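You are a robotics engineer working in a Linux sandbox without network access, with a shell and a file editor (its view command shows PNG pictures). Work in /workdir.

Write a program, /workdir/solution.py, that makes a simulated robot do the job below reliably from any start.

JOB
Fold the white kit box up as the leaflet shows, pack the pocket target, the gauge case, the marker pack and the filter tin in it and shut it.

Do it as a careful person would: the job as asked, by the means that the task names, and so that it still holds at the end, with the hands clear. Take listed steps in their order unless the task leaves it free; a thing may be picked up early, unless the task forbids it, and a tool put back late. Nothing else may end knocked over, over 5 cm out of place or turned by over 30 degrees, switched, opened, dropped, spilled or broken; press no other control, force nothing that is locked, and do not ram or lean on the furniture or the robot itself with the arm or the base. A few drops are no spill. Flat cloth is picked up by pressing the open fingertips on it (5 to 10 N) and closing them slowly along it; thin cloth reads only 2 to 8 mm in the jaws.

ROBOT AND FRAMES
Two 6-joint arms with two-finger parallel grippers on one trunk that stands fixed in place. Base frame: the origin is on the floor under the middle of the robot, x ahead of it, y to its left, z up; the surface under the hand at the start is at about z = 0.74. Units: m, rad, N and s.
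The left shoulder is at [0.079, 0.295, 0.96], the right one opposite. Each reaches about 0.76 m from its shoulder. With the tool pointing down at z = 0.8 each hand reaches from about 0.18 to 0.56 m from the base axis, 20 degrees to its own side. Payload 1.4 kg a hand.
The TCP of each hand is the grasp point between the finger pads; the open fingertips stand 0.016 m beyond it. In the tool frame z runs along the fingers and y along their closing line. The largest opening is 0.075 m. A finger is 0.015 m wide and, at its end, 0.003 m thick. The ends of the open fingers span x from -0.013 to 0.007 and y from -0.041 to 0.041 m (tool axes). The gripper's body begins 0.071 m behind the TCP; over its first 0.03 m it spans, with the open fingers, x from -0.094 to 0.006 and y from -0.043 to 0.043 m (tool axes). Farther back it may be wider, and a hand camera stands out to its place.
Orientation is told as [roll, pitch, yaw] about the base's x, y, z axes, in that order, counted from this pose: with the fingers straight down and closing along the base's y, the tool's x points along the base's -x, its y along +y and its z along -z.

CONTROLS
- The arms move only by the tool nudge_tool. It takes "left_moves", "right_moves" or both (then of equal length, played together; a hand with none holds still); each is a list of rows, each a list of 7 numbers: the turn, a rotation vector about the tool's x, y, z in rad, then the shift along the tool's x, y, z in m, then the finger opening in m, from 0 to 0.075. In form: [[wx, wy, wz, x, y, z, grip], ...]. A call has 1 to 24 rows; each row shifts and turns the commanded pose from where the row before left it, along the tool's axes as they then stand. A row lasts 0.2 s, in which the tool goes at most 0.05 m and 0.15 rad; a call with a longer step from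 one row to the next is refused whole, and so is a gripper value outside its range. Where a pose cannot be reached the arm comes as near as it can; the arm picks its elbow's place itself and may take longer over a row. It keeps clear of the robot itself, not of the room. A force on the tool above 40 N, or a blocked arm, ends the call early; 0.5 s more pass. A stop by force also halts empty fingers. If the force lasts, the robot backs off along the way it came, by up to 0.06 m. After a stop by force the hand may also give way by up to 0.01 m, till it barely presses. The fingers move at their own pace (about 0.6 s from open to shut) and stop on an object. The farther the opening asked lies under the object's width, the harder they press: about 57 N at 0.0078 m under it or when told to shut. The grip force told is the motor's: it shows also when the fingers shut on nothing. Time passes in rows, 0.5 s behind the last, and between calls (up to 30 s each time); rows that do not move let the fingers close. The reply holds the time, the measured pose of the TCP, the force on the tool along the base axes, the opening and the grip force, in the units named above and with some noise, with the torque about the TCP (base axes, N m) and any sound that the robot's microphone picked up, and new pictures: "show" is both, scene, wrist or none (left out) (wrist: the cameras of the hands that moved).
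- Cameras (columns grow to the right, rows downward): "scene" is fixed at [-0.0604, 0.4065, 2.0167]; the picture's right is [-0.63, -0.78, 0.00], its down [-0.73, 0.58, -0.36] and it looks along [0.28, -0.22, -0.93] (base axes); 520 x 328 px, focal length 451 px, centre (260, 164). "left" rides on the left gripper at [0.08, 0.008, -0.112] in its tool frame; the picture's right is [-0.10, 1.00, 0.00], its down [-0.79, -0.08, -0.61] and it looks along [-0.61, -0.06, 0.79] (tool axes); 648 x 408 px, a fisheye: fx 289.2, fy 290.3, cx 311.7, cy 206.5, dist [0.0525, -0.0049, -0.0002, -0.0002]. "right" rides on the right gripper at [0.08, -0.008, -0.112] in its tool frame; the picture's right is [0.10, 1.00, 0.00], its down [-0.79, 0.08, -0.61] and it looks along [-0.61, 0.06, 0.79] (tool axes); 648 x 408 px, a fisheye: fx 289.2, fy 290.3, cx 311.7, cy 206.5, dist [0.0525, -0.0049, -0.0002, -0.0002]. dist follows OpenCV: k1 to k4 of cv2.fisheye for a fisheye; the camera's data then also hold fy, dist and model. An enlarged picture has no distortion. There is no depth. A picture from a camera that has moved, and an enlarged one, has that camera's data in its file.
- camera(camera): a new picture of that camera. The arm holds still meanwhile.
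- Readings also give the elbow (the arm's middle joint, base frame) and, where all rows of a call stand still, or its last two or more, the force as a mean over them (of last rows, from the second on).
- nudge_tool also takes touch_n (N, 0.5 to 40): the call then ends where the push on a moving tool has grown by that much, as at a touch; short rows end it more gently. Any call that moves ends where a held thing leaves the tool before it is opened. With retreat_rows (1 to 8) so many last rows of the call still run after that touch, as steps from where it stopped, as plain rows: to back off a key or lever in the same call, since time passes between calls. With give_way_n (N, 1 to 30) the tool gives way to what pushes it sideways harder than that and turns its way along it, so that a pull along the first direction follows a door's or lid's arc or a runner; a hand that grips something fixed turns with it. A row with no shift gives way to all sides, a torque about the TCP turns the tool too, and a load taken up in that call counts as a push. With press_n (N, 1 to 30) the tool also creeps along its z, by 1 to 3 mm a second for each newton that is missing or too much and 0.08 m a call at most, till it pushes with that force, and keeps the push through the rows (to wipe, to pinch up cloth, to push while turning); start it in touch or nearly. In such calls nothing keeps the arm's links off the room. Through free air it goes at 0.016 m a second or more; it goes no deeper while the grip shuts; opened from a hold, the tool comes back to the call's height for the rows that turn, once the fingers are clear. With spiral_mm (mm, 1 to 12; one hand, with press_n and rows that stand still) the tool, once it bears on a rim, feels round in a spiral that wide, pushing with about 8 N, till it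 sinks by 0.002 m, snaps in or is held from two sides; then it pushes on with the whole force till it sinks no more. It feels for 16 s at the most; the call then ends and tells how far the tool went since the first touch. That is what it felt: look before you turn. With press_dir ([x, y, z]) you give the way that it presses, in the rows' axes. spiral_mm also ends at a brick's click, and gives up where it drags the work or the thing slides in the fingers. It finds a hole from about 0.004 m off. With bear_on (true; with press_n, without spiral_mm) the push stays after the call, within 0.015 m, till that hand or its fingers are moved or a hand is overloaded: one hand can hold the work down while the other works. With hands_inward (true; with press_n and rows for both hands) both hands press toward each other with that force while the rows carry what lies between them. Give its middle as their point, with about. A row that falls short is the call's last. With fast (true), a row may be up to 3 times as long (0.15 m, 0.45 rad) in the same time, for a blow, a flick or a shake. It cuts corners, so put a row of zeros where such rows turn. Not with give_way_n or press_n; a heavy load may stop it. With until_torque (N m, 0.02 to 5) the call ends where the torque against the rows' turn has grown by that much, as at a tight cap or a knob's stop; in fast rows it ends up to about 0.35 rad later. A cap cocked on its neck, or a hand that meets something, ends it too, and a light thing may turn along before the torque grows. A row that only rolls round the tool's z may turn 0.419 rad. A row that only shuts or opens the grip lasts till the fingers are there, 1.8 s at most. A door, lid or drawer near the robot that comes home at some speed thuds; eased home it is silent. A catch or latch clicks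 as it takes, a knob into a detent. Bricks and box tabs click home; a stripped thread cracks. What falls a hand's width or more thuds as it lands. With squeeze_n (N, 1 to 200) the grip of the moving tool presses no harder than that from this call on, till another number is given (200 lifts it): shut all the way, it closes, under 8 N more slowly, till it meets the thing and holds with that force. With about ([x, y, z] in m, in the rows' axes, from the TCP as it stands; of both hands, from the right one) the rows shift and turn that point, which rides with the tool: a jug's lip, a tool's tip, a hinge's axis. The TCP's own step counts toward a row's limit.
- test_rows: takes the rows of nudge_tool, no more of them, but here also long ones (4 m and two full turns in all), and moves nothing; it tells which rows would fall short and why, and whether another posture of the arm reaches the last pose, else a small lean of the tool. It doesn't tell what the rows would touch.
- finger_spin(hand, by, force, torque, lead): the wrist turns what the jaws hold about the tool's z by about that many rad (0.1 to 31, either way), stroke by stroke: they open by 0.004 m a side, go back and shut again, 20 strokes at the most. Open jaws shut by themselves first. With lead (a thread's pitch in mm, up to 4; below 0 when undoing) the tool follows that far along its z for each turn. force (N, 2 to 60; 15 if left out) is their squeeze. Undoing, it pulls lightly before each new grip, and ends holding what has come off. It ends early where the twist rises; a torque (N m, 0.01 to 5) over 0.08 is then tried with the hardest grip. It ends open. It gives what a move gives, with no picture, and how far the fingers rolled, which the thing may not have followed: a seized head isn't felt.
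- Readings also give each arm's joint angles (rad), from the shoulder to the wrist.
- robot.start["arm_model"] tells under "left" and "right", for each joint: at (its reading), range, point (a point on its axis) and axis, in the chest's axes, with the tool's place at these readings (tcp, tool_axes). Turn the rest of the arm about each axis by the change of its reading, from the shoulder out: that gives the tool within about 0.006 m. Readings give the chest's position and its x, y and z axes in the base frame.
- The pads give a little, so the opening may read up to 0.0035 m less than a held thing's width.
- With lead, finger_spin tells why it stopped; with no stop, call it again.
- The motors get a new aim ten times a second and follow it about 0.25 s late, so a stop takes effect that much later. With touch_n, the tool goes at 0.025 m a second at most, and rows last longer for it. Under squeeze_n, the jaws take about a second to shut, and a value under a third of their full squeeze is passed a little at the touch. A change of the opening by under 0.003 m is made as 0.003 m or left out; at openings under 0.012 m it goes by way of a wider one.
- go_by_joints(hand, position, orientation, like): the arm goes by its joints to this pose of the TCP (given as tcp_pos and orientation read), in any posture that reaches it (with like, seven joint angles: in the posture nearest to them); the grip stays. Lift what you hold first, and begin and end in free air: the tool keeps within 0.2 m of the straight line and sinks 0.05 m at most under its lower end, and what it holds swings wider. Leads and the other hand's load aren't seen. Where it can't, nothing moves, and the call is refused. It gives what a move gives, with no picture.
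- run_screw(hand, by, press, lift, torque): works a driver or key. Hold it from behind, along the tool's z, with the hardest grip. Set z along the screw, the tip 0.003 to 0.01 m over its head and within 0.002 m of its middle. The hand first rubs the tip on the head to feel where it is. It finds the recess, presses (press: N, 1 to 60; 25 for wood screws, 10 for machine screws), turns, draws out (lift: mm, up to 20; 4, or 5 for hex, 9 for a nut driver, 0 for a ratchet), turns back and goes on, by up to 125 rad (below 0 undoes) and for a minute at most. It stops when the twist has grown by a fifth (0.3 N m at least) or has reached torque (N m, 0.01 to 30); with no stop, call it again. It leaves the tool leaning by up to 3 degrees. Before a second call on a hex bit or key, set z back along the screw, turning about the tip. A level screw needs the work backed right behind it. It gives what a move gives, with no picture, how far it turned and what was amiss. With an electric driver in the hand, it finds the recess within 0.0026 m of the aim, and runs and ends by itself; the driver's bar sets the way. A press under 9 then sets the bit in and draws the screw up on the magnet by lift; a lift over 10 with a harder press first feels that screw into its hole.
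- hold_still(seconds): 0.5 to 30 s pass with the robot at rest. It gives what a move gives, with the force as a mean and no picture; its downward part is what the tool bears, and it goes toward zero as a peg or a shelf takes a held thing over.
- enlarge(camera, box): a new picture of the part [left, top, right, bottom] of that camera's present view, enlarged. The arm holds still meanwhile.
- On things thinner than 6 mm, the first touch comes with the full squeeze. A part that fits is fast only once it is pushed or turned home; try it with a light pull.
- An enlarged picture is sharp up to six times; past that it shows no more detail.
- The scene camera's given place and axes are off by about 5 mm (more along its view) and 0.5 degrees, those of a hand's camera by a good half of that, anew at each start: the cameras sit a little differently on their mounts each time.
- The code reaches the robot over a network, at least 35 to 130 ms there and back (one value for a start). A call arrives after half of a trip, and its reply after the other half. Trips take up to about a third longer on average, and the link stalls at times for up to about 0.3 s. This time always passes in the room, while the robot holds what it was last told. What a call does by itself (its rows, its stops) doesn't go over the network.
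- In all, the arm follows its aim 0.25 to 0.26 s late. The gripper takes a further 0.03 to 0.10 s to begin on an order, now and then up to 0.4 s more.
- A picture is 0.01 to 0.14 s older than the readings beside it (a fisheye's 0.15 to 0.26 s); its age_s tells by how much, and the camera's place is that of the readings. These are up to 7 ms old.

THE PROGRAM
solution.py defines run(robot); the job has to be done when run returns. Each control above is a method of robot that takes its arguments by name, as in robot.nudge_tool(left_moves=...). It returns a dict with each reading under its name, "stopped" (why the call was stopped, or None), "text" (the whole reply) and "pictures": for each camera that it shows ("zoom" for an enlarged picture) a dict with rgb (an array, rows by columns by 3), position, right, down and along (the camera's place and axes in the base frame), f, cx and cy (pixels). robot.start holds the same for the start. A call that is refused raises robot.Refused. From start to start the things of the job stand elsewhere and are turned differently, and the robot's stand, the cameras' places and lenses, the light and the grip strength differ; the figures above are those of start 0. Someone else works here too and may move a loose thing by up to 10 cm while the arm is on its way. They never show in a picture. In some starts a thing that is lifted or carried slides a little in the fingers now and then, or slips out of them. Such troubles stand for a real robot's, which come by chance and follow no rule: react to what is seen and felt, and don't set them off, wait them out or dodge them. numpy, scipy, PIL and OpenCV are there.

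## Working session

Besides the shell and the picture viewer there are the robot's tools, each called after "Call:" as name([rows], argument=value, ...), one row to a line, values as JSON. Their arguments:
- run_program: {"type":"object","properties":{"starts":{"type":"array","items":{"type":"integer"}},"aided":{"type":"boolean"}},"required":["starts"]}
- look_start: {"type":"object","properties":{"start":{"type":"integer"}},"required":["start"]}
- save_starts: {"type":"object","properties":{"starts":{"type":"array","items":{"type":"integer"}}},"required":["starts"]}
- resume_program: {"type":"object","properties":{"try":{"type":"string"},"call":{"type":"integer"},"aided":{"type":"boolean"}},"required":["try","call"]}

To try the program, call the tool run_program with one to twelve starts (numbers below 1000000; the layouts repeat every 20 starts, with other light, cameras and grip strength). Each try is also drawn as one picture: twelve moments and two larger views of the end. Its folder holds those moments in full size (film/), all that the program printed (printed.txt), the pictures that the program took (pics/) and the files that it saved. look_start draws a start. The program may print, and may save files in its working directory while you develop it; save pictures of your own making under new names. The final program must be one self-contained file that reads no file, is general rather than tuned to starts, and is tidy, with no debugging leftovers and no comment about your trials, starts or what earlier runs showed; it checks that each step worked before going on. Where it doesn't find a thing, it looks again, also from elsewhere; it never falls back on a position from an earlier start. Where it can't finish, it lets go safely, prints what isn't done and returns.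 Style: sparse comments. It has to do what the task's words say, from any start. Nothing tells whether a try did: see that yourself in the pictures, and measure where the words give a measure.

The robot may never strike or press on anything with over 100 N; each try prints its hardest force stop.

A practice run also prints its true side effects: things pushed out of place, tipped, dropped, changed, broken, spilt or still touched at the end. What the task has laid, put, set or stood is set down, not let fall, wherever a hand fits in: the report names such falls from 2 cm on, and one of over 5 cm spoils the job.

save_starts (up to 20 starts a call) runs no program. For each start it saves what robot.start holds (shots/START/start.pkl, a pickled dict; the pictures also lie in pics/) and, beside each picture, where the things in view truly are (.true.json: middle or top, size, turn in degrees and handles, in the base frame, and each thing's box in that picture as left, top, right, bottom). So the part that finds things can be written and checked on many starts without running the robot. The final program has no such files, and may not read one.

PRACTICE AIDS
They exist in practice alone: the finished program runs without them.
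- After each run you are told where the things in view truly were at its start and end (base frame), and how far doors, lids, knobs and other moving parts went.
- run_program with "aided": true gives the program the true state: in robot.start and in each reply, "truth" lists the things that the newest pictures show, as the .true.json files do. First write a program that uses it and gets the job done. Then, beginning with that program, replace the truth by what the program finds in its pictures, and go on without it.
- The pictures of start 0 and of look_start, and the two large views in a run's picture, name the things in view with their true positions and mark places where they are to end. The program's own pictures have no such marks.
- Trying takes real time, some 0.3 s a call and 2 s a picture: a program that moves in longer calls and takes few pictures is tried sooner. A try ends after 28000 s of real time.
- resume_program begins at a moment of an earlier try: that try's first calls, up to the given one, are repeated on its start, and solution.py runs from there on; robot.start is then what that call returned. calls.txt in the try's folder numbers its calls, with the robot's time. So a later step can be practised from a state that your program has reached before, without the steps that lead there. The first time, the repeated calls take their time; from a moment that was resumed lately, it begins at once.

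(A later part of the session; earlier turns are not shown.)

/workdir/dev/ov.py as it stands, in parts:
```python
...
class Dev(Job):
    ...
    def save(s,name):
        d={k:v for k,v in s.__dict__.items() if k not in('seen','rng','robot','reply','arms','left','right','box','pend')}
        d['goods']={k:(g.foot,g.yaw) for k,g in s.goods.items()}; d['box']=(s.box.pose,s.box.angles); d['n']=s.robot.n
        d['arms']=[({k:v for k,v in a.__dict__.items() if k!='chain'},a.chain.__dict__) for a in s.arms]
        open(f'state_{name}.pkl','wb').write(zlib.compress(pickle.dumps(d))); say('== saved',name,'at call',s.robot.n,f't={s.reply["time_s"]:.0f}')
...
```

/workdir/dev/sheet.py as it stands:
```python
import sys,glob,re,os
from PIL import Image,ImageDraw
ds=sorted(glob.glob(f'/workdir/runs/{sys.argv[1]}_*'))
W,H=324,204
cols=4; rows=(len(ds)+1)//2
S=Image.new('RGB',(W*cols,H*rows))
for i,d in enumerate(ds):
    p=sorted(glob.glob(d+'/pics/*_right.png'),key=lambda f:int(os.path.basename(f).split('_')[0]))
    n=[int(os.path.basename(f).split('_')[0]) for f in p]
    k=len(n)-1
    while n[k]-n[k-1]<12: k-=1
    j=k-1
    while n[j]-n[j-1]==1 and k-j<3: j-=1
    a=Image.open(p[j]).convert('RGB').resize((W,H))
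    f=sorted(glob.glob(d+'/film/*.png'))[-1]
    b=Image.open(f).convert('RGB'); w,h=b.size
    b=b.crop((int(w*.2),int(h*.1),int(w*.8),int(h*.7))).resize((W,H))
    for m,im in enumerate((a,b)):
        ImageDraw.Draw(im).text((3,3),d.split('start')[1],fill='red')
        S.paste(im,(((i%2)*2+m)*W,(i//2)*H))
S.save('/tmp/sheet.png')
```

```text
start 802717: the program ran to its end; ended at 1281 s after 499 calls; force stops 0; side effects: none; picture: runs/131_start802717/film.png
truly, at the start (base frame, m): white kit box middle [0.394, 0.13, 0.741], turned -162.0 degrees; pocket target middle [0.343, -0.284, 0.752], turned -90.0 degrees; white kit box inside top [0.394, 0.128, 0.743], turned -162.0 degrees; gauge case middle [0.343, -0.36, 0.754], turned -90.0 degrees; marker pack middle [0.447, -0.284, 0.753], turned -90.0 degrees; filter tin middle [0.447, -0.36, 0.753], turned -90.0 degrees; kit goods tray middle [0.395, -0.322, 0.746], turned -90.0 degrees; white kit box right back ear middle [0.319, -0.011, 0.741], turned to 0.0 degrees (shut 90.0, open 0.0); white kit box right side middle [0.284, 0.094, 0.741], turned to 0.0 degrees (shut 90.0, open 0.0); white kit box back wall middle [0.428, 0.025, 0.741], turned to -0.0 degrees (shut 90.0, open 0.0); white kit box right lid wing middle [0.362, -0.112, 0.741], turned to 0.0 degrees (shut 90.0, open 0.0); white kit box lid flap middle [0.493, -0.172, 0.741], turned to 0.0 degrees (shut 90.0, open 0.0); white kit box right front ear middle [0.249, 0.2, 0.741], turned to -0.0 degrees (shut 90.0, open 0.0); white kit box lid middle [0.461, -0.076, 0.741], turned to 0.0 degrees (shut 90.0, open 0.0); white kit box front wall middle [0.359, 0.235, 0.741], turned to -0.0 degrees (shut 90.0, open 0.0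); white kit box wall top middle [0.351, 0.261, 0.741], turned to -0.0 degrees (shut 90.0, open 0.0)
truly, at the end (base frame, m): white kit box middle [0.406, 0.067, 0.741], turned -1.0 degrees; white kit box inside top [0.406, 0.068, 0.743], turned -1.0 degrees; kit goods tray middle [0.395, -0.322, 0.746], turned -90.0 degrees; white kit box wall top middle [0.404, -0.017, 0.79], turned to 82.1 degrees (shut 90.0, open 0.0); white kit box front wall middle [0.404, -0.02, 0.766], turned to 89.5 degrees (shut 90.0, open 0.0); white kit box inner wall middle [0.404, -0.013, 0.767], turned to 97.0 degrees (shut 90.0, open 0.0); white kit box lid flap middle [0.404, -0.009, 0.764], turned to 85.3 degrees (shut 90.0, open 0.0); white kit box left side middle [0.314, 0.068, 0.766], turned to 89.6 degrees (shut 90.0, open 0.0); white kit box left lid wing middle [0.32, 0.073, 0.768], turned to 93.2 degrees (shut 90.0, open 0.0); white kit box lid middle [0.406, 0.074, 0.787], turned to 94.4 degrees (shut 90.0, open 0.0); white kit box right lid wing middle [0.491, 0.07, 0.768], turned to 94.8 degrees (shut 90.0, open 0.0); white kit box right side middle [0.497, 0.065, 0.766], turned to 90.1 degrees (shut 90.0, open 0.0); white kit box left back ear middle [0.343, 0.151, 0.766], turned to 89.7 degrees (shut 90.0, open 0.0); white kit box back wall middle [0.407, 0.154, 0.766], turned to 87.5 degrees (shut 90.0, open 0.0)
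truly, parts that move: white kit box right back ear turns from 90 (shut) to 0 (open) degrees: 0 at the start, -78.1 to 155.2 on the way, 89.4 at the end; white kit box right side turns from 90 (shut) to 0 (open) degrees: 0 at the start, 0 to 162.7 on the way, 90.1 at the end; white kit box back wall turns from 90 (shut) to 0 (open) degrees: -0 at the start, -0.9 to 90.5 on the way, 87.5 at the end; white kit box right lid wing turns from 90 (shut) to 0 (open) degrees: 0 at the start, 0 to 172 on the way, 94.8 at the end; white kit box lid flap turns from 90 (shut) to 0 (open) degrees: 0 at the start, -0.1 to 128.5 on the way, 85.3 at the end; white kit box right front ear turns from 90 (shut) to 0 (open) degrees: -0 at the start, -77.7 to 155.2 on the way, 89.6 at the end; white kit box lid turns from 90 (shut) to 0 (open) degrees: 0 at the start, -0.6 to 94.8 on the way, 94.4 at the end; white kit box front wall turns from 90 (shut) to 0 (open) degrees: -0 at the start, -0.1 to 90.6 on the way, 89.5 at the end
```

```bash
cd /workdir/runs; for r in 131_*; do echo "== $r"; cat $r/printed.txt; done; cd ../dev; python3 sheet.py 131; cmp ../solution.py final_v2.py && echo same
```

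```text
== 131_start125584
== 131_start204660
== 131_start350026
== 131_start473993
== 131_start48211
== 131_start561778
== 131_start66109
== 131_start730412
== 131_start802717
== 131_start88302
== 131_start9135
== 131_start917347
same
```

View /tmp/sheet.png

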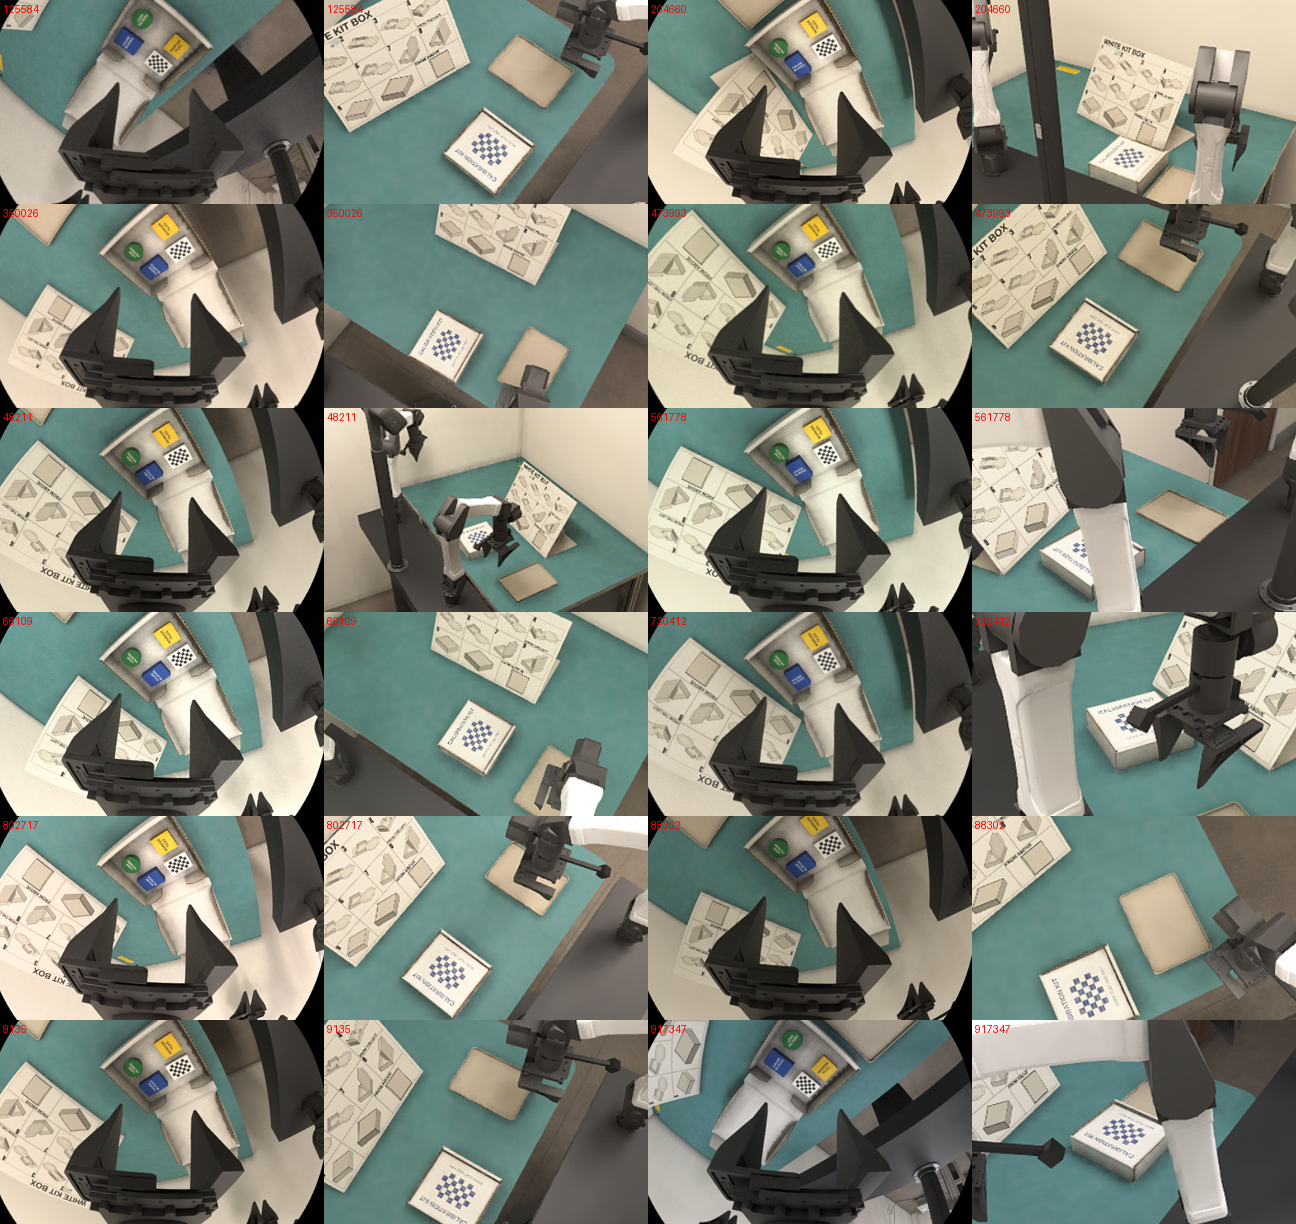

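```bash
cd /workdir; wc solution.py; cat dev/sheet.py; ls runs/131_start917347 runs/131_start917347/film; grep -n "open(\|pickle\|truth\|imwrite\|\.save(" solution.py
```

```text
 1806 11925 91570 solution.py
import sys,glob,re,os
from PIL import Image,ImageDraw
ds=sorted(glob.glob(f'/workdir/runs/{sys.argv[1]}_*'))
W,H=324,204
cols=4; rows=(len(ds)+1)//2
S=Image.new('RGB',(W*cols,H*rows))
for i,d in enumerate(ds):
    p=sorted(glob.glob(d+'/pics/*_right.png'),key=lambda f:int(os.path.basename(f).split('_')[0]))
    n=[int(os.path.basename(f).split('_')[0]) for f in p]
    k=len(n)-1
    while n[k]-n[k-1]<12: k-=1
    j=k-1
    while n[j]-n[j-1]==1 and k-j<3: j-=1
    a=Image.open(p[j]).convert('RGB').resize((W,H))
    f=sorted(glob.glob(d+'/film/*.png'))[-1]
    b=Image.open(f).convert('RGB'); w,h=b.size
    b=b.crop((int(w*.2),int(h*.1),int(w*.8),int(h*.7))).resize((W,H))
    for m,im in enumerate((a,b)):
        ImageDraw.Draw(im).text((3,3),d.split('start')[1],fill='red')
        S.paste(im,(((i%2)*2+m)*W,(i//2)*H))
S.save('/tmp/sheet.png')
runs/131_start917347:
calls.txt
film
film.png
pics
printed.txt
solution.py

runs/131_start917347/film:
00_0s.png
01_41s.png
02_91s.png
03_134s.png
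04_192s.png
05_272s.png
06_432s.png
07_597s.png
08_740s.png
09_869s.png
10_1071s.png
11_1225s.png
```

View /workdir/runs/131_start917347/film.png

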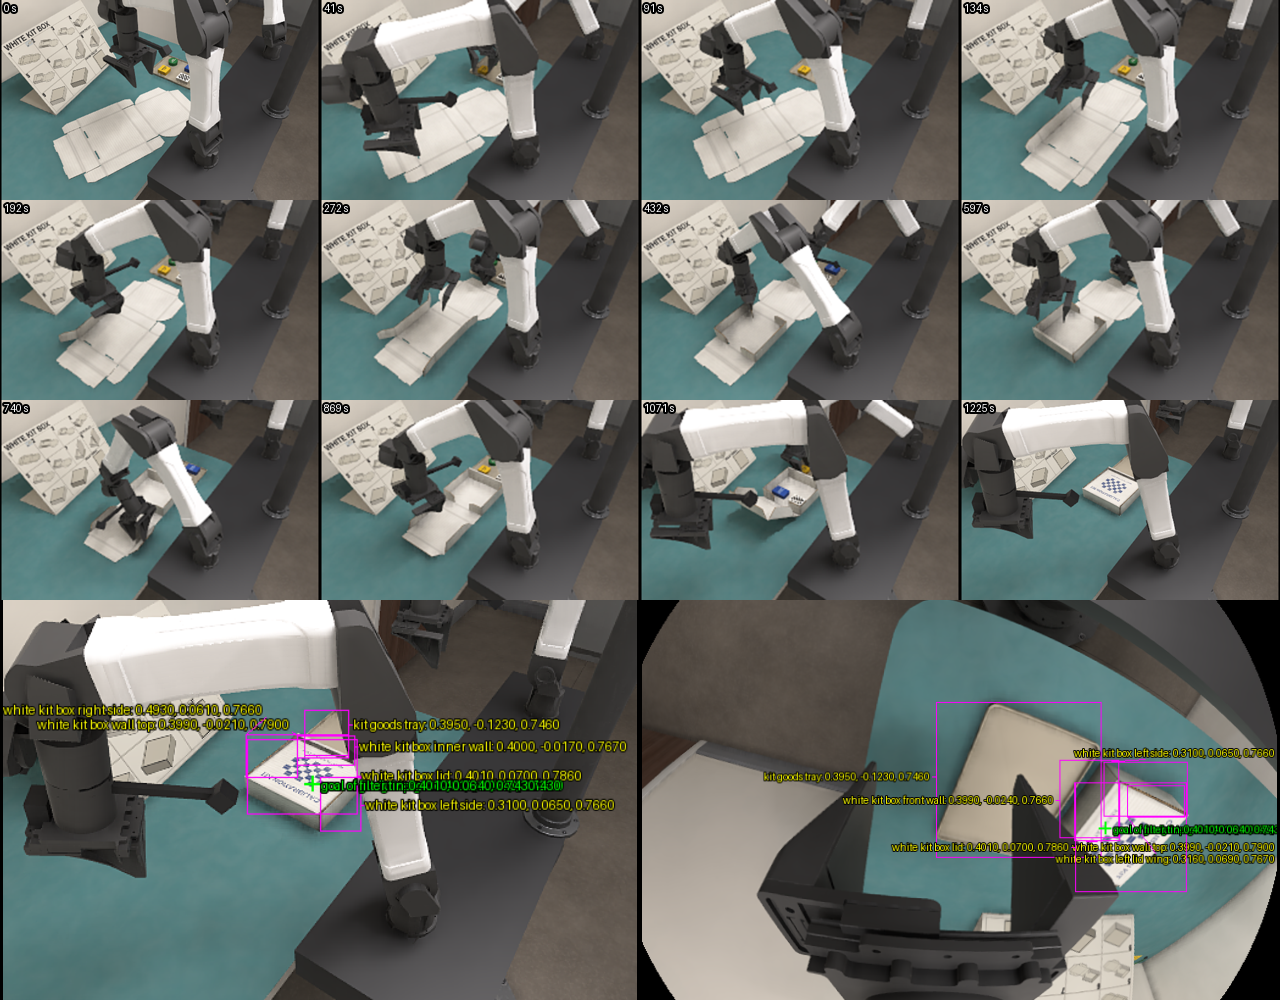

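```bash
cd /workdir; cat src/e_job.py | sed -n 1,400p; ls dev | head -100; ls /workdir/*.png /tmp/*leaf* 2>/dev/null
```

```text
# ---------------------------------------------------------------- the job

LEFT, NEAR = np.array([0.0, 1, 0]), np.array([-1.0, 0, 0])


class Job(Folder):

    def __init__(self, robot):
        super().__init__(robot)
        self.goods, self.taken_from, self.set_down, self.awkward, self.work = {}, None, None, [], None
        self.looked, self.seen, self.too_flat, self.seatings = None, [], 12, 0

    def repeat(self, what, times, step, *arguments):
        """Call a step, which looks and acts, until it finds its work done."""
        self.setbacks = 0
        for k in range(1, times + 1):
            try:
                if step(*arguments):
                    return
            except Fault as fault:
                self.setbacks += 1
                self.recover(fault)
            if k % 9 == 0:  # no headway here, so work elsewhere
                self.setbacks += 1
                self.work = self.spot(self.work[0] + (0.02 if self.work[0] < 0.405 else -0.02), *self.work[1:])
        raise Unfinished(what)

    def recover(self, fault):
        """Set down what is carried, let go and lift the hands; work farther out if the arm was cramped."""
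        if 'right hand out of reach' in str(fault):
            self.awkward.append(self.right.aim()[1])
        elif "robot's body" in str(fault) and self.work is not None:
            self.work = self.spot(self.work[0] + 0.02, *self.work[1:])
        if self.taken_from and self.right.opening > 0.03:
            with suppress(Fault):
                p, R = self.taken_from
                above = [(np.r_[at[:2], TABLE + 0.08], axes) for at, axes in (self.right.aim(), (p, R))]
                self.line(self.right, above + [(p, R)], rest=1)
        self.taken_from = None
        for _ in range(4):
            with suppress(Fault):
                self.release(self.left)
                if self.right.tip()[0][2] < TABLE + 0.1:
                    self.park(self.left)
                    self.release(self.right)
                return

    def release(self, arm):
        height = arm.tip()[0][2] - TABLE
        if arm.opening > max(arm.grip, 0.001) and arm.squeeze > 5 or height < 0.1 and not arm.push.any():
            self.set_grip(arm, min(OPEN, arm.opening + 0.02), loose=True, squeeze_n=200)
        self.rise(arm, max(0.11, height + 0.03 * (height < 0.25)))

    def parking(self, arm):
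        p = np.array([0.28, -0.25, 0.93] if arm is self.right else [0.3, 0.52, 1.0])
        return p, arm.upright(p)

    def park(self, arm):
        if arm.tip()[0][2] < TABLE + 0.09 or arm.push.any():
            self.rise(arm)
        self.swing(arm, *self.parking(arm))
        return True

    def make_room(self, arm, p):
        other = self.right if arm is self.left else self.left
        if norm((other.tip()[0] - p)[:2]) < 0.24:
            self.park(other)

    def hold_flap(self):
        """Keep the card down with the right hand at the lid's end."""
        if not self.right.push.any():
            p = self.box.at(0, 316, 3)
            self.make_room(self.right, p)
            self.press(self.right, p, self.right.upright(p, 25), 9)

    def hold_base(self, X):
        """Keep the box down with the right hand, leaning away from the lid and the other arm."""
        self.press(self.right, self.box.at(X, -3), self.leaning(-42, 10), 10)

    # -- looking

    def view(self, arm, tip=None, R=None, grip=OPEN):
        if tip is not None:
            self.swing(arm, tip, R, grip=grip, rest=1, show='wrist')
        state = arm.state()
        view = View(self.reply['pictures'][arm.name], *arm.camera(state, arm.errors))
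        view.arm, view.state = arm, state
        return view

    def views(self, arm, X, Y, height):
        """Three views of a point of the box, with the hand turned three ways."""
        height = max(height, self.box.rim()[0][:, 2].max() - TABLE + 0.05)
        views, target = [], self.box.at(X, Y)
        self.make_room(arm, target)
        for spin in (0, 75, -75):
            tools = (arm.facing(target, lean, spin) for lean in range(5, 51, 5))
            if pose := next(filter(arm.reaches, ((target + R[:, 2] * height / R[2, 2], R) for R in tools)), None):
                views.append(self.view(arm, *pose))
        return views or [self.view(arm, *self.parking(arm))]

    def estimate(self, views, groups, reach, turn, share):
        fit = measure(views, self.box, groups, reach, turn)
        return fit.box if fit.share > share else None

    def look(self, arm, X, Y, *groups):
        """Measure the box and these creases, from higher up and more widely where it is not found."""
        if self.looked == (self.reply['time_s'], arm.name, X, Y):
            return self.box
        for aim, height, *search in (((X, Y), 0.15, 0.06, 12, 0.6), ((0, Y / 2), 0.2, 0.2, 45, 0.5),
                                     ((0, 0), 0.26, 0.5, 180, 0.35)):
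            self.seen = self.views(arm, *aim, height)
            if box := self.estimate(self.seen, groups, *search):
                self.box, self.looked = box, (self.reply['time_s'], arm.name, X, Y)
                return box
        raise Unfinished('the box is not to be seen')

    def learn(self, view, shots, spans):
        """Add a view of the flat blank to an arm's calibration."""
        arm, box = view.arm, self.box
        fit = Fit([view], box, spans, 1e-5, {}, (0.02, 0.06))
        if fit.share < 0.7:
            return False
        Q = np.kron(np.eye(2), box.R)
        covariance = Q.T @ fit.covariance[3:, 3:] @ Q + np.diag(np.repeat([0.0005, 0.0015], 3) ** 2)
        shots.append((view.state, (view.eye - box.at(0, 0)) @ box.R, box.R.T @ view.axes,
                      np.linalg.inv(np.linalg.cholesky(covariance))))
        self.box = box.moved(calibrate(arm, shots, box.pose, fixed=arm is self.right))
        return True

    def find(self, arm, places, seen):
        """Look down from these places till the flat blank shows; gives the arm's first calibration shots."""
        shots, known = [], self.box
        for x, y in places:
            p = np.array([x, y, 0.96])
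            view = self.view(arm, p, arm.upright(p))
            seen.append(view)
            self.box = locate([view], known, [], *((1, 180) if arm is self.left else (0.12, 15)))
            fit = Fit([view], self.box, (25, 15, 8, 4), 1e-5, {}, (0.02, 0.06))
            if fit.hit.sum() > 150 and fit.share > 0.8:
                if arm is self.right:
                    Q = known.R @ self.box.R.T
                    view.eye, view.axes = known.at(0, 0) + Q @ (view.eye - self.box.at(0, 0)), Q @ view.axes
                    self.box = known
                if self.learn(view, shots, (4, 3)):
                    return shots
        raise Unfinished('the flat box is not to be seen')

    def calibrate(self, arm, shots, seen, centre):
        for k, (dx, dy, z, lean, sway, spin) in enumerate((
                (0, 0.03, 0.13, 0, 0, 0), (-0.06, 0.06, 0.06, 0, 0, -80), (0.06, 0.02, 0.06, 20, 0, -70),
                (-0.06, 0.1, 0.07, 0, 20, 80), (0.04, 0.11, 0.06, 15, -20, 70), (0, -0.06, 0.07, 30, 0, 0),
                (0.04, 0.12, 0.06, 10, 15, 0))):
            p = np.array([centre[0] + dx, centre[1] + dy, TABLE + z])
            R = arm.facing(p, lean, spin, sway)
            if arm.reaches((p, R)):
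                seen.append(self.view(arm, p, R, OPEN * (k % 2 == 0)))
                self.learn(seen[-1], shots, (40, 25, 15, 8, 4, 3) if len(shots) < 3 else (15, 8, 4, 3))
        if len(shots) < 5:
            raise Unfinished('the flat box is not seen well enough')
        self.rise(arm, 0.15)

    def get_bearings(self):
        """Find the blank, calibrate both arms on it and map the free part of the mat."""
        left, right, seen = self.left, self.right, []
        self.park(right)
        shots = self.find(left, ((0.34, 0.2), (0.42, 0.25), (0.3, 0.35), (0.38, 0.05)), seen)
        x, y = self.box.pose[:2]
        self.calibrate(left, shots, seen, (np.clip(x, 0.36, 0.44), np.clip(y, 0.16, 0.3)))
        for p in np.array([(0.42, 0.3, 0.95), (0.4, 0.5, 0.96), (0.26, 0.48, 0.97)]):
            seen.append(self.view(left, p, left.upright(p, 10 * (p[0] > 0.3))))
        shots = self.find(right, ((0.36, -0.1), (0.42, 0), (0.3, -0.2)), seen)
        self.calibrate(right, shots, seen, (0.35, np.clip(y - 0.25, -0.08, -0.03)))
        seen.append(self.view(right, *self.parking(right)))
        self.map_table(seen)
        self.spy(seen[-1:], None)
        return True

    def survey(self):
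        self.repeat('the table is not surveyed', 4, self.get_bearings)

    def map_table(self, views):
        free = self.box.cuts(self.box.at(0, 0, 5000), GROUND.reshape(-1, 3)).reshape(GROUND.shape[:2])
        mat = np.zeros_like(free)
        for view in views:
            view.eye, view.axes = view.arm.camera(view.state, view.arm.errors)
            mat |= view.shows(narrow(view.mat, 3), GROUND) & (np.linalg.norm(GROUND - view.eye, axis=-1) < 0.55)
        x, y = GROUND[:, 0, 0], GROUND[0, :, 1]
        self.table_edge = np.percentile(x[mat[:, (y > 0.3) & (y < 0.6)].argmax(0)], 20)
        free = narrow(widen(free | mat, 5), 5) | (x < self.table_edge + 0.02)[:, None]
        self.room = (distance_transform_edt(free) - distance_transform_edt(~free)) * CELL

    def crowding(self, box):
        """By how much the card comes too near to other things, or its base to the table's edge."""
        return max(0, 0.015 - self.room_at(box.rim()[0][::4]).min()) + max(0, self.table_edge + 0.1 - box.pose[0])

    def spot(self, x, y, yaw):
        """The free place for the box nearest to this pose."""
        def cost(pose):
            return 2 * abs(pose[0] - x) + pose[1] + 20 * self.crowding(self.box.moved(pose))
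        poses = product(np.arange(0.38, 0.435, 0.01), y + np.arange(0, 0.075, 0.01), [yaw])
        return np.array(min(poses, key=cost))

    # -- sides and ears

    def grip_on(self, name):
        """Where on a side's edge the hand works best, its camera's side, and how far it can lever there."""
        best, s, flat = (None, None, 0), 1 if name == 'sideR' else -1, self.box.bent(**{name: 0})
        for Y in (-10, -55, 35):
            for side in (self.box.way(0, -1), self.box.way(0, 1)):
                edge = (s * 139, Y)
                pose, first, last = self.lever_poses(flat, name, edge, side)
                ready = all(map(self.left.reaches, (pose(first, 0.006, 26, 6), pose(first, 0.006, 12, 1),
                                                    pose(first, above=0.07))))
                on_table = self.box.at(s * 80, Y)[0] > self.table_edge + 0.01
                if ready and on_table and min(last, 39) > best[2]:
                    best = edge, side, min(last, 39)
        return best

    def bring_near(self):
        """Push a far blank toward the robot by its far edge."""
        arm, box = self.left, self.look(self.left, 0, 0)
        if max(self.grip_on(name)[2] for name in ('sideL', 'sideR')) >= 33:
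            return True
        R = tool(box.way(-sin(30), 0, -cos(30)), box.way(1, 0))
        p, way = box.at(-150, 60, 2), box.way(1, 0)
        self.swing(arm, p + (UP + way * 0.6) * 0.07, R, grip=OPEN)
        self.line(arm, [(p + UP * 0.004, R), (p, R, OPEN, -UP * 3)], step=0.015, rest=1)
        far = np.clip(box.pose[0] - 0.43, 0.03, 0.12)
        self.line(arm, [(p + way * far, R, OPEN, way * 2 - UP * 3)], step=0.008, rest=1)
        self.line(arm, [(p + way * (far - 0.005) + UP * 0.005, R)])
        self.box = box.moved(box.pose + way * (far - 0.008))
        self.rise(arm)

    def placed(self, distance, degrees):
        off = self.box.pose - self.work
        return norm(off[:2]) < distance and abs(wrap(off[2])) < degrees

    def astray(self):
        """Whether the box has wandered too far; after a setback a little is too far."""
        return not (self.placed(0.015, 5) if self.setbacks else self.placed(0.04, 10))

    def place(self, wall):
        self.look(self.left, 0, 0, wall)
        return self.placed(0.015, 5) or self.fetch(wall)

    def fetch(self, wall='sideR'):
        """Carry the box to its working place by a standing side."""
        arm, box = self.left, self.look(self.left, 0, 0, wall)
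        if self.right.push.any():
            self.park(self.right)
        c = box.crease(wall, (139 if wall == 'sideR' else -139, 45))
        p, R = c.point + c.way(box[wall]) * 0.0265, tool(-UP, box.way(0, 1))
        if not (arm.reaches((p, R)) and arm.reaches((p + UP * 0.06, R))):
            R = tool(-UP, box.way(0, -1))
        path = [(*pose, 0.005) for pose in (box.pose, *self.turn_path(), self.work)]
        self.swing(arm, p + UP * 0.06, R, grip=0.04)
        self.line(arm, [(p, R)], rest=1)
        self.set_grip(arm, 0, rest=3, squeeze_n=200)
        self.carry(path + [(*self.work, 0)])
        self.let_go(arm)

    def pinch(self, name, edge, side):
        """Take a panel in the fingers, or first lever it up where it lies too flat for that."""
        if self.box[name] < self.too_flat:
            self.too_flat = 12
            return self.lever(name, edge, side)
        r = self.take(name, edge, side)
        self.too_flat = 12 if r else 22
        return r

    def side(self, name):
        box = self.look(self.left, 0, 0, name, 'fear' + name[-1], 'bear' + name[-1])
        placed = self.placed(0.06, 12)
        if box[name] > 85:
            return True
        edge, side, _ = self.grip_on(name)
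        other = 'sideL' if name == 'sideR' else 'sideR'
        if box[other] > 70 > box[name] and (edge is None or self.astray()):
            self.fetch(other)
            return False
        if edge is None:
            raise Unfinished('a side is out of reach')
        if box[name] > 72 and placed:
            self.crush(name, edge, NEAR, 156)
        elif r := self.pinch(name, edge, side):
            if not self.placed(0.015, 5):
                self.carry([(*self.work, 0)], self.left.push[3:] * 0.7)
                side = self.box.R @ box.R.T @ side
            self.flatten(name, edge, side, r, 20, 8)

    def sides(self):
        self.repeat('the flat box is out of reach', 4, self.bring_near)
        self.work = self.spot(0.39, 0.32, 180)
        ease = {name: self.grip_on(name)[2] - 60 * abs(norm((self.box.at(X, 0) - self.left.base)[:2]) - 0.39)
                for name, X in (('sideL', -139), ('sideR', 139))}
        for name in sorted(ease, key=ease.get, reverse=True):
            self.repeat('a side does not stand', 28, self.side, name)
            self.repeat('the box does not stay in place', 4, self.place, name)

    def ear(self, name):
        self.hold_flap()
        angle = self.look(self.left, 0, -40 if name[0] == 'f' else 20, 'side' + name[-1], name)[name]
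        if 83 < angle < 100:
            return True
        if self.astray():
            self.fetch()
        else:
            self.swing_ear(name, *((68, 1) if angle > 90 else (155, 8) if angle < 60 else (162, 8)))

    def ears(self):
        for name in ('fearL', 'fearR', 'bearR', 'bearL'):
            self.repeat('an ear does not stay in', 10, self.ear, name)

    # -- the front wall

    def front(self):
        self.hold_flap()
        box, edge = self.look(self.left, 0, -80, 'front roll'), (15, -187.1)
        if box['front'] > 80 and (self.heard.count('click') > 1 or self.seatings > 2):
            self.box = box.bent(front=90, roll=180)
            return True
        if box['front'] < 70:
            self.heard, self.seatings = '', 0
        if self.astray():
            self.fetch()
        elif box['front'] > 30:
            self.roll_in()
            self.seat_tabs()
            self.seatings += 1
        elif r := self.pinch('roll', edge, box.way(1, 0)):
            self.raise_front(edge[0], r)

    def front_wall(self):
        self.repeat('the tabs of the front wall are not in', 20, self.front)
        self.repeat('the right hand is not clear', 3, self.park, self.right)

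    # -- the lid

    def turn_path(self):
        """Poses that turn the box about its middle, with the lid passing the robot's side."""
        if abs(wrap(self.box.pose[2] - self.work[2])) < 45:
            return []
        yaws = np.linspace(self.box.pose[2] % 360, 0, 9)

        def poses(x, y):
            return [(x + 0.118 * sin(yaw) - 0.04 * sin(yaw), y - 0.118 * cos(yaw), yaw) for yaw in yaws]

        def cost(centre):
            crowding = max(self.crowding(self.box.moved(pose)) for pose in poses(*centre))
            return 2 * abs(centre[0] - 0.375) + centre[1] + 20 * crowding

        return poses(*min(product(np.arange(0.345, 0.43, 0.015), np.arange(0.36, 0.5, 0.03)), key=cost))

    def turn_round(self):
        self.work = self.spot(0.39, 0.07, 0)
        self.repeat('the box is not turned round', 4, self.place, 'sideR')

    def tuck(self, name, edge, side, least):
        """Crease a wing or the flap of the lid till it rests beyond an angle."""
        angle = self.look(self.left, 0, 240, name)[name]
        if angle > least:
            return True
        if self.astray():
            self.fetch()
        elif angle > 70:
            self.crush(name, edge, NEAR, 162)
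        elif r := self.pinch(name, edge, side):
            if name == 'flap':
                self.overfold(name, edge, side, r, 128)
            else:
                self.flatten(name, edge, side, r, 10)

    def lid_creases(self):
        for name, edge, side in (('wingR', (126.4, 240), -1), ('wingL', (-126.4, 230), 1)):
            self.repeat('a wing does not stand', 24, self.tuck, name, edge, self.box.way(0, side), 89.5)
        self.repeat('the flap does not stand', 24, self.tuck, 'flap', (0, 335.8), self.box.way(-1, 0), 55)

    def back(self):
        if self.look(self.left, 0, 110, 'back lid', 'flap')['back'] < 10 and not self.placed(0.015, 5):
            self.fetch()
            return False
        self.park(self.left)
        self.hold_base(0)
        self.lift_lid()
        self.park(self.left)
        self.rise(self.right)
        return self.look(self.right, 0, 0, 'back lid')['back'] > 28

    def back_wall(self):
        self.repeat('the back wall is not up', 6, self.back)

    # -- packing

    def spy(self, views, name, among=GOODS):
        """Note the goods that these views show; gives the named one if it is there."""
        def best(find, what):
            return max((find(view, what) for view in views), key=lambda found: found[0])[1]

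        seen = {other: best(find_good, other) for other in among}
        if name == 'pocket target' and not seen[name] and self.setbacks:
arm.py
base.py
br.py
c1.py
c2.py
c3.py
d1.py
data.py
dbg.py
dry.py
dry2.py
dryall.sh
e1.py
e2.py
e3.py
ed.py
exp_t.py
exp_u.py
exp_w.py
final_v1.py
final_v2.py
fit006.pkl
ft.py
head.py
job.py
kin.py
l1.py
last.sh
lib.py
map.npy
maps.pkl
mk.py
mk2.py
model.py
move.py
move_old.py
new.py
off.py
ov.py
pics.py
pin.py
pk.sh
py
r.sh
rl.py
sheet.py
show.py
sm.sh
t1.py
t10.py
t11.py
t12.py
t13.py
t2.py
t20.py
t21.py
t22.py
t23.py
t24.py
t25.py
t26.py
t27.py
t28.py
t29.py
t3.py
t30.py
t31.py
t32.py
t33.py
t34.py
t4.py
t40.py
t5.py
t6.py
t7.py
t8.py
t9.py
track.py
txt.py
w1.py
w10.py
w2.py
w3.py
w4.py
w5.py
w6.py
w7.py
w8.py
w9.py
x1.py
x2.py
x3.py
x4.py
x5.py
x6.py
x7.py
x8.py
x_body.py
xb2.py
xl.py
```

```bash
cd /workdir; sed -n '400,$p' src/e_job.py; find runs -name '*zoom*.png' | head -30; ls /tmp/*.png | head -80
```

```text
        if name == 'pocket target' and not seen[name] and self.setbacks:
            seen[name] = best(find_face_down, self.box)
        self.goods.update({other: good for other, good in seen.items() if good})
        return seen.get(name)

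    def seek(self, name):
        """Look for a good where it was last seen, then all over the right hand's part of the table."""
        arm, known = self.right, [self.goods[name].foot[:2]] if name in self.goods else []
        before_box = self.box.at(-20, -160)[:2]
        for xy in known + [before_box, (0.42, -0.22), (0.3, -0.15), (0.52, -0.15), (0.3, -0.38), (0.5, -0.38)]:
            p = np.r_[xy, TABLE + 0.15]
            if good := self.spy([self.view(arm, p, arm.upright(p, 10))], name):
                return good

    def topple(self, X):
        """Draw the fingertips away from both faces of the front wall, so that a good that leans there lies down."""
        arm, box = self.right, self.box
        R = box.R @ DOWN
        for Y, away in ((-67, 32), (-100, -32)):
            self.swing(arm, box.at(X, Y, 100), R, grip=0)
            for Z in range(66, 29, -6):
                self.line(arm, [(box.at(X, Y, Z), R)], rest=1)
                if box.local(arm.tip()[0])[2] > Z + 3:
                    break
            self.line(arm, [(box.at(X, Y + k * away, Z), R) for k, Z in ((1, 30), (2, 30), (2, 90))], step=0.008)

    def packed(self, good):
        """Whether it lies on the base, clear of where the wings and the flap come down."""
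        X, Y, Z = self.box.local(good.outline).T
        return np.abs(X).max() < 81 and -68 < Y.min() and Y.max() < 86 and Z[0] < 10

    def wall_gap(self, points, back=86.5):
        X, Y, _ = self.box.local(points).T
        return np.abs(np.max([np.abs(X) - 91.5, -81 - Y, Y - back], 0)).min() * MM - 0.003

    def gap(self, points, name=None):
        """How far these points are from the box's walls and from the goods but the named one."""
        return min([self.wall_gap(points)] + [good.gap(points) for good in self.goods.values() if good.name != name])

    def finger_room(self, good, turn):
        """The good's width across this turn from its own yaw, and the free space beside it there."""
        R, width = good.R @ about(UP, turn), good.size[0 if turn % 180 == 90 else 1]
        # The fingers are thin at their ends, but thick at the height of the walls.
        points = np.array([good.foot + R @ [x, y * (width / 2 + out), 0]
                           for out in (0.004, 0.009, 0.014, 0.019) for x in (-0.012, 0, 0.012) for y in (-1, 1)])
        return width, min(self.gap(points[:6], good.name), self.wall_gap(points, 105)) + 0.004

    def free_place(self, name, turn):
        """The good laid in the box, as near to its own place as the others allow."""
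        def laid(shift):
            return Good(name, self.box.at(*GOODS[name][1] + shift, 3), self.box.pose[2] - turn)

        def cost(shift):
            good = laid(shift)
            tight = max(0, 0.006 - self.gap(good.outline, name)) + max(0, 0.012 - self.finger_room(good, turn)[1]) / 6
            return norm(shift) * MM + 30 * tight + (not self.packed(good))

        shifts = np.mgrid[-96:97:8, -64:65:8].reshape(2, -1).T
        return laid(np.zeros(2) if cost(np.zeros(2)) == 0 else min(shifts, key=cost))

    def plan_pick(self, good, begun=None):
        """Fingertip poses at the good and at its place, the good's width and the opening to come with."""
        def merit(turn):
            width, room = self.finger_room(good, turn)
            liking = 0.002 * self.box.R[:, 1] if begun is None else 0.02 * begun[:, 1]
            return min(room, 0.012) - width / 4 + liking @ about(UP, good.yaw + turn)[:, 1]

        for turn in sorted(range(0, 360, 30 if good.name == 'filter tin' else 90), key=merit, reverse=True):
            (width, room), place = self.finger_room(good, turn), self.free_place(good.name, turn)
            for spare, lean in product((0.03, 0.004), (0, 5, 10, 15, 20, 25, 30, 35, -5, -10)):
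                Q = about(UP, turn) @ about(LEFT, -lean) @ DOWN
                poses = [(at.foot + UP * 0.0055, at.R @ Q) for at in (good, place)]
                if any(norm(rotvec(R @ failed.T)) < 0.2 for _, R in poses for failed in self.awkward):
                    continue
                if all(self.right.reaches((p + UP * up + self.right.outward(p) * out, R))
                       for p, R in poses for up in (0, 0.08) for out in (spare, -spare / 2)):
                    return *poses, width, min(OPEN, width + 2 * np.clip(room - 0.006, 0.003, 0.008))
        self.awkward = []
        raise Fault(f'the {good.name} is too far off')

    def reach_for(self, good):
        """Come down over a good by steps; gives the plan if the good is still there at the last look."""
        arm, plan = self.right, self.plan_pick(good)
        for height in (0.065, 0.028):
            (p, R), _, _, grip = plan
            if height > 0.05:
                self.swing(arm, p + UP * 0.08, R, grip=grip)
            self.line(arm, [(p + UP * height, R, grip)], rest=1, show='wrist', squeeze_n=200)
            before, good = good, self.spy([self.view(arm)], good.name, [good.name])
            if not good and self.setbacks and height < 0.05:
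                break
            if not good or norm(good.foot - before.foot) > 0.012:
                return None
            plan = self.plan_pick(good, R)
        return plan if norm(rotvec(plan[0][1] @ R.T)) < 0.3 else None

    def way_in(self, p, R, q, Q, half):
        """Waypoints that stay low, but pass the front wall with enough to spare for a slide in the fingers."""
        (X0, Y0, _), (X, Y, _) = self.box.local(p), self.box.local(q)
        way = [(-125 - half, 46), (-104 - half, 80), (half - 70, 80), (min(Y, half - 58), 46), (Y, 46)]
        way = way[4 if abs(X0) < 91 and abs(Y0) < 83 else 0 if Y0 < way[0][0] else 2:]
        return [(self.box.at(X0, Y0, way[0][1]), R)] + [(self.box.at(X, Y, Z), Q) for Y, Z in way]

    def put(self, name):
        arm = self.right
        self.look(arm, -15, -45)
        if not self.placed(0.05, 15):
            self.fetch()
            return False
        good = self.spy(self.seen, name) or self.seek(name)
        if not good and self.setbacks > 3:
            raise Unfinished(f'the {name} is not to be seen')
        if not good:
            self.topple(GOODS[name][1][0])
            raise Fault(f'the {name} was not lying flat')
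        if self.packed(good) and (self.set_down == name or self.setbacks > 4):  # what fell in is set down anew
            return True
        if not (plan := self.reach_for(good)):
            return self.rise(arm)
        (p, R), (q, Q), width, grip = plan
        self.line(arm, [(p + UP * 0.022, R, grip), (p, R)], step=0.008, rest=1)
        if arm.tip()[0][2] > p[2] + 0.009:
            raise Fault(f'the fingers do not get down to the {name}')
        self.set_grip(arm, 0, rest=5, squeeze_n=25)
        if arm.opening > width + 0.001:  # the tray's rim is pinched with it, so take it above the rim
            p, q = (at + UP * 0.006 * (1 + norm(R[:2, 2])) for at in (p, q))
            self.set_grip(arm, arm.opening + 0.008, loose=True)
            self.line(arm, [(p, R)], step=0.004, rest=2)
            self.set_grip(arm, 0, rest=5)
        if not width - 0.006 < arm.opening < width + 0.001:
            self.awkward.append(R)
            raise Fault(f'the {name} is not in the fingers')
        self.taken_from = p, R
        self.line(arm, self.way_in(p, R, q, Q, width / 2 / MM), step=0.025)
        self.line(arm, [(q + UP * 0.012, Q), (q, Q)], step=0.015, rest=2)
        if norm(arm.tip()[0] - q) > 0.016:
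            raise Fault(f'the {name} has come down on something')
        self.taken_from, self.set_down, self.goods[name] = None, name, Good(name, q - UP * 0.0055, 0)
        self.set_grip(arm, arm.opening + 0.012, loose=True)
        self.line(arm, [(q + UP * 0.075, Q)], squeeze_n=200)

    def pack(self):
        for name in GOODS:
            self.awkward = []
            self.repeat(f'the {name} is not in the box', 12, self.put, name)

    # -- shutting

    def leaning(self, toward_lid, toward_robot):
        R = tool(self.box.way(0, -sin(toward_lid), -cos(toward_lid)), self.box.way(-1, 0))
        return about(R[:, 1] * np.sign(np.cross(R[:, 1], R[:, 2]) @ self.box.way(1, 0)), toward_robot) @ R

    def on_lid(self, deg, S=135, newtons=1.2, gap=0.0):
        """The left fingertip on the lid's outer face, S from its crease, with the lid at this slope."""
        back = min(deg, 90)
        off = 27 * np.tan(np.radians(max(0, 67 - deg))) + np.interp(deg, (100, 150), (5, 3)) + gap
        p, R = self.box.bent(back=back, lid=deg - back).on('lid', 0, 134.7 + S, -off)
        return p, self.leaning(np.interp(deg, (100, 160), (35, 25)), 25), 0, R[:, 2] * newtons

    def lower_lid(self):
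        """Push the lid over with the left fingertip, while the right holds the base down as long as it has room."""
        left, right, box = self.left, self.right, self.box
        first = min(box['back'] + box['lid'], 155)
        finger = np.array([box.at(X, Y) for X, Y in ((-8, 0), (8, 0), (-11, -20), (17, -20))])
        lane = max(range(-30, 31, 2), key=lambda X: self.gap(finger + box.way(X, 0) * MM))
        if first < 100:
            self.hold_base(lane)
        else:
            self.park(right)
        p, R, *_ = self.on_lid(first, gap=25)
        self.swing(left, p + box.way(0, 0.02, 0.03), R, grip=0)
        self.line(left, [self.on_lid(first, newtons=0, gap=15)], rest=1)
        if first < 100:
            self.line(left, [self.on_lid(deg) for deg in np.linspace(first, 120, 12)], rest=1)
            p, R = right.tip()[0], right.aim()[1]
            self.line(right, [(p, R, 0, -UP * 2), (box.at(lane, -30, 45), R), (box.at(0, -60, 70), R),
                              (box.at(0, -150, 85), R)])
        self.swing(right, box.at(0, -150, 86), self.leaning(-30, 15), grip=0)
        stages = (122, 135), (130, 130), (140, 120), (150, 110), (160, 110)
        self.line(left, [self.on_lid(deg, S, 160 / S) for deg, S in stages if deg > first], step=0.01, rest=1)

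    def tuck_flap(self):
        """Push the flap in past the front wall with the right fingertip while the left lowers the lid."""
        left, right, box, R = self.left, self.right, self.box, self.leaning(-30, 15)
        self.line(right, [(box.at(0, -120, 86), R)], rest=1)
        lead, sink = np.zeros(3), 0.0
        for deg, down, Y, Z, inward, times in (
                (160, 1.5, -94, 82, 1, 1), (160, 2, -84, 78, 3, 1), (160, 2.5, -76, 75, 4.5, 1),
                (160, 2.5, -71, 74, 5, 5), (164, 2.5, -73, 63, 5, 3), (168, 2.5, -75, 53, 5, 3),
                (173, 5, -78, 53, 4, 1)):
            p, Q, _, force = self.on_lid(deg, 110, down)
            for _ in range(times):
                on_lid = p + UP * sink, Q, 0, force - box.way(0, 0.35 * inward)
                on_flap = box.at(0, Y, Z) + lead, R, 0, box.way(0, inward)
                self.play({left: left.plan([on_lid], step=0.004, rest=1),
                           right: right.plan([on_flap], step=0.006, rest=1)})
                miss = box.at(0, Y, Z) - right.tip()[0]
                lead, sink = lead + miss * [0.8, 0.8, 0.6], sink + 0.6 * (p - left.tip()[0])[2]
                if norm(miss) < 0.003:
                    break
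        self.line(right, [(box.at(0, -82, 58), R), (box.at(0, -125, 75), R)])
        for deg, down in ((177, 5), (180, 7)):
            self.line(left, [self.on_lid(deg, 110, down)], step=0.004, rest=2)

    def lid(self):
        box = self.look(self.right, 0, 0, 'back lid', 'flap')
        if box['back'] + box['lid'] > 172:
            return True
        if not self.placed(0.05, 15) and box['back'] < 60:
            self.fetch()
            return False
        self.lower_lid()
        self.tuck_flap()
        self.rise(self.left)
        self.park(self.left)

    def shut(self):
        self.repeat('the lid is not shut', 8, self.lid)
        for arm in self.arms:
            self.repeat(f'the {arm.name} hand is not clear', 3, self.park, arm)

    STEPS = (survey, sides, ears, front_wall, turn_round, lid_creases, back_wall, pack, shut)


def run(robot):
    job = Job(robot)
    try:
        for step in job.STEPS:
            step(job)
    except (Fault, Unfinished) as trouble:
        job.recover(trouble)
        print('Not done:', trouble)
runs/059_start13/pics/223_zoom.png
runs/059_start13/pics/236_zoom.png
runs/059_start13/pics/231_zoom.png
runs/070_start13/pics/234_zoom.png
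runs/074_start13/pics/367_zoom.png
runs/049_start13/pics/227_zoom.png
runs/049_start13/pics/231_zoom.png
runs/005_start1/pics/011_zoom.png
runs/005_start1/pics/022_zoom.png
runs/005_start1/pics/018_zoom.png
runs/005_start1/pics/007_zoom.png
runs/005_start1/pics/029_zoom.png
runs/005_start1/pics/009_zoom.png
runs/005_start1/pics/036_zoom.png
runs/005_start1/pics/027_zoom.png
runs/005_start1/pics/020_zoom.png
runs/005_start1/pics/016_zoom.png
runs/005_start1/pics/032_zoom.png
runs/005_start1/pics/013_zoom.png
runs/005_start1/pics/025_zoom.png
runs/005_start1/pics/034_zoom.png
runs/085_start13/pics/456_zoom.png
runs/052_start13/pics/125_zoom.png
runs/084_start13/pics/461_zoom.png
runs/084_start13/pics/445_zoom.png
runs/053_start13/pics/144_zoom.png
runs/047_start13/pics/171_zoom.png
runs/069_start13/pics/226_zoom.png
runs/069_start13/pics/232_zoom.png
runs/095_start13/pics/044_zoom.png
/tmp/04_64s.png
/tmp/05_81s.png
/tmp/a.png
/tmp/p.png
/tmp/sheet.png
/tmp/v1.png
/tmp/v2.png
/tmp/v3.png
```

```bash
cd /workdir; find runs -name '*zoom*.png' | sort | head -12; ls start0/pics
```

```text
runs/003_start6/pics/001_zoom.png
runs/003_start6/pics/002_zoom.png
runs/003_start6/pics/003_zoom.png
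runs/003_start6/pics/004_zoom.png
runs/003_start6/pics/005_zoom.png
runs/003_start6/pics/006_zoom.png
runs/003_start6/pics/007_zoom.png
runs/003_start6/pics/008_zoom.png
runs/003_start6/pics/009_zoom.png
runs/004_start1/pics/001_zoom.png
runs/004_start1/pics/002_zoom.png
runs/004_start1/pics/003_zoom.png
000_left.json
000_left.png
000_right.json
000_right.png
000_scene.json
000_scene.png
```

```bash
cd /workdir; python3 -c "
from PIL import Image
import glob
fs=sorted(glob.glob('runs/003_start6/pics/*zoom.png'))+sorted(glob.glob('runs/004_start1/pics/*zoom.png'))
print(len(fs),[Image.open(f).size for f in fs])
W,H=400,300
S=Image.new('RGB',(W*4,H*((len(fs)+3)//4)))
for i,f in enumerate(fs):
    im=Image.open(f).convert('RGB'); im.thumbnail((W,H)); S.paste(im,((i%4)*W,(i//4)*H))
S.save('/tmp/leaf.png')
"
```

```text
20 [(520, 328), (520, 328), (520, 328), (520, 328), (520, 328), (520, 328), (520, 328), (520, 328), (520, 328), (520, 328), (520, 328), (520, 328), (520, 328), (520, 328), (520, 328), (520, 328), (520, 328), (520, 328), (520, 328), (520, 328)]
```

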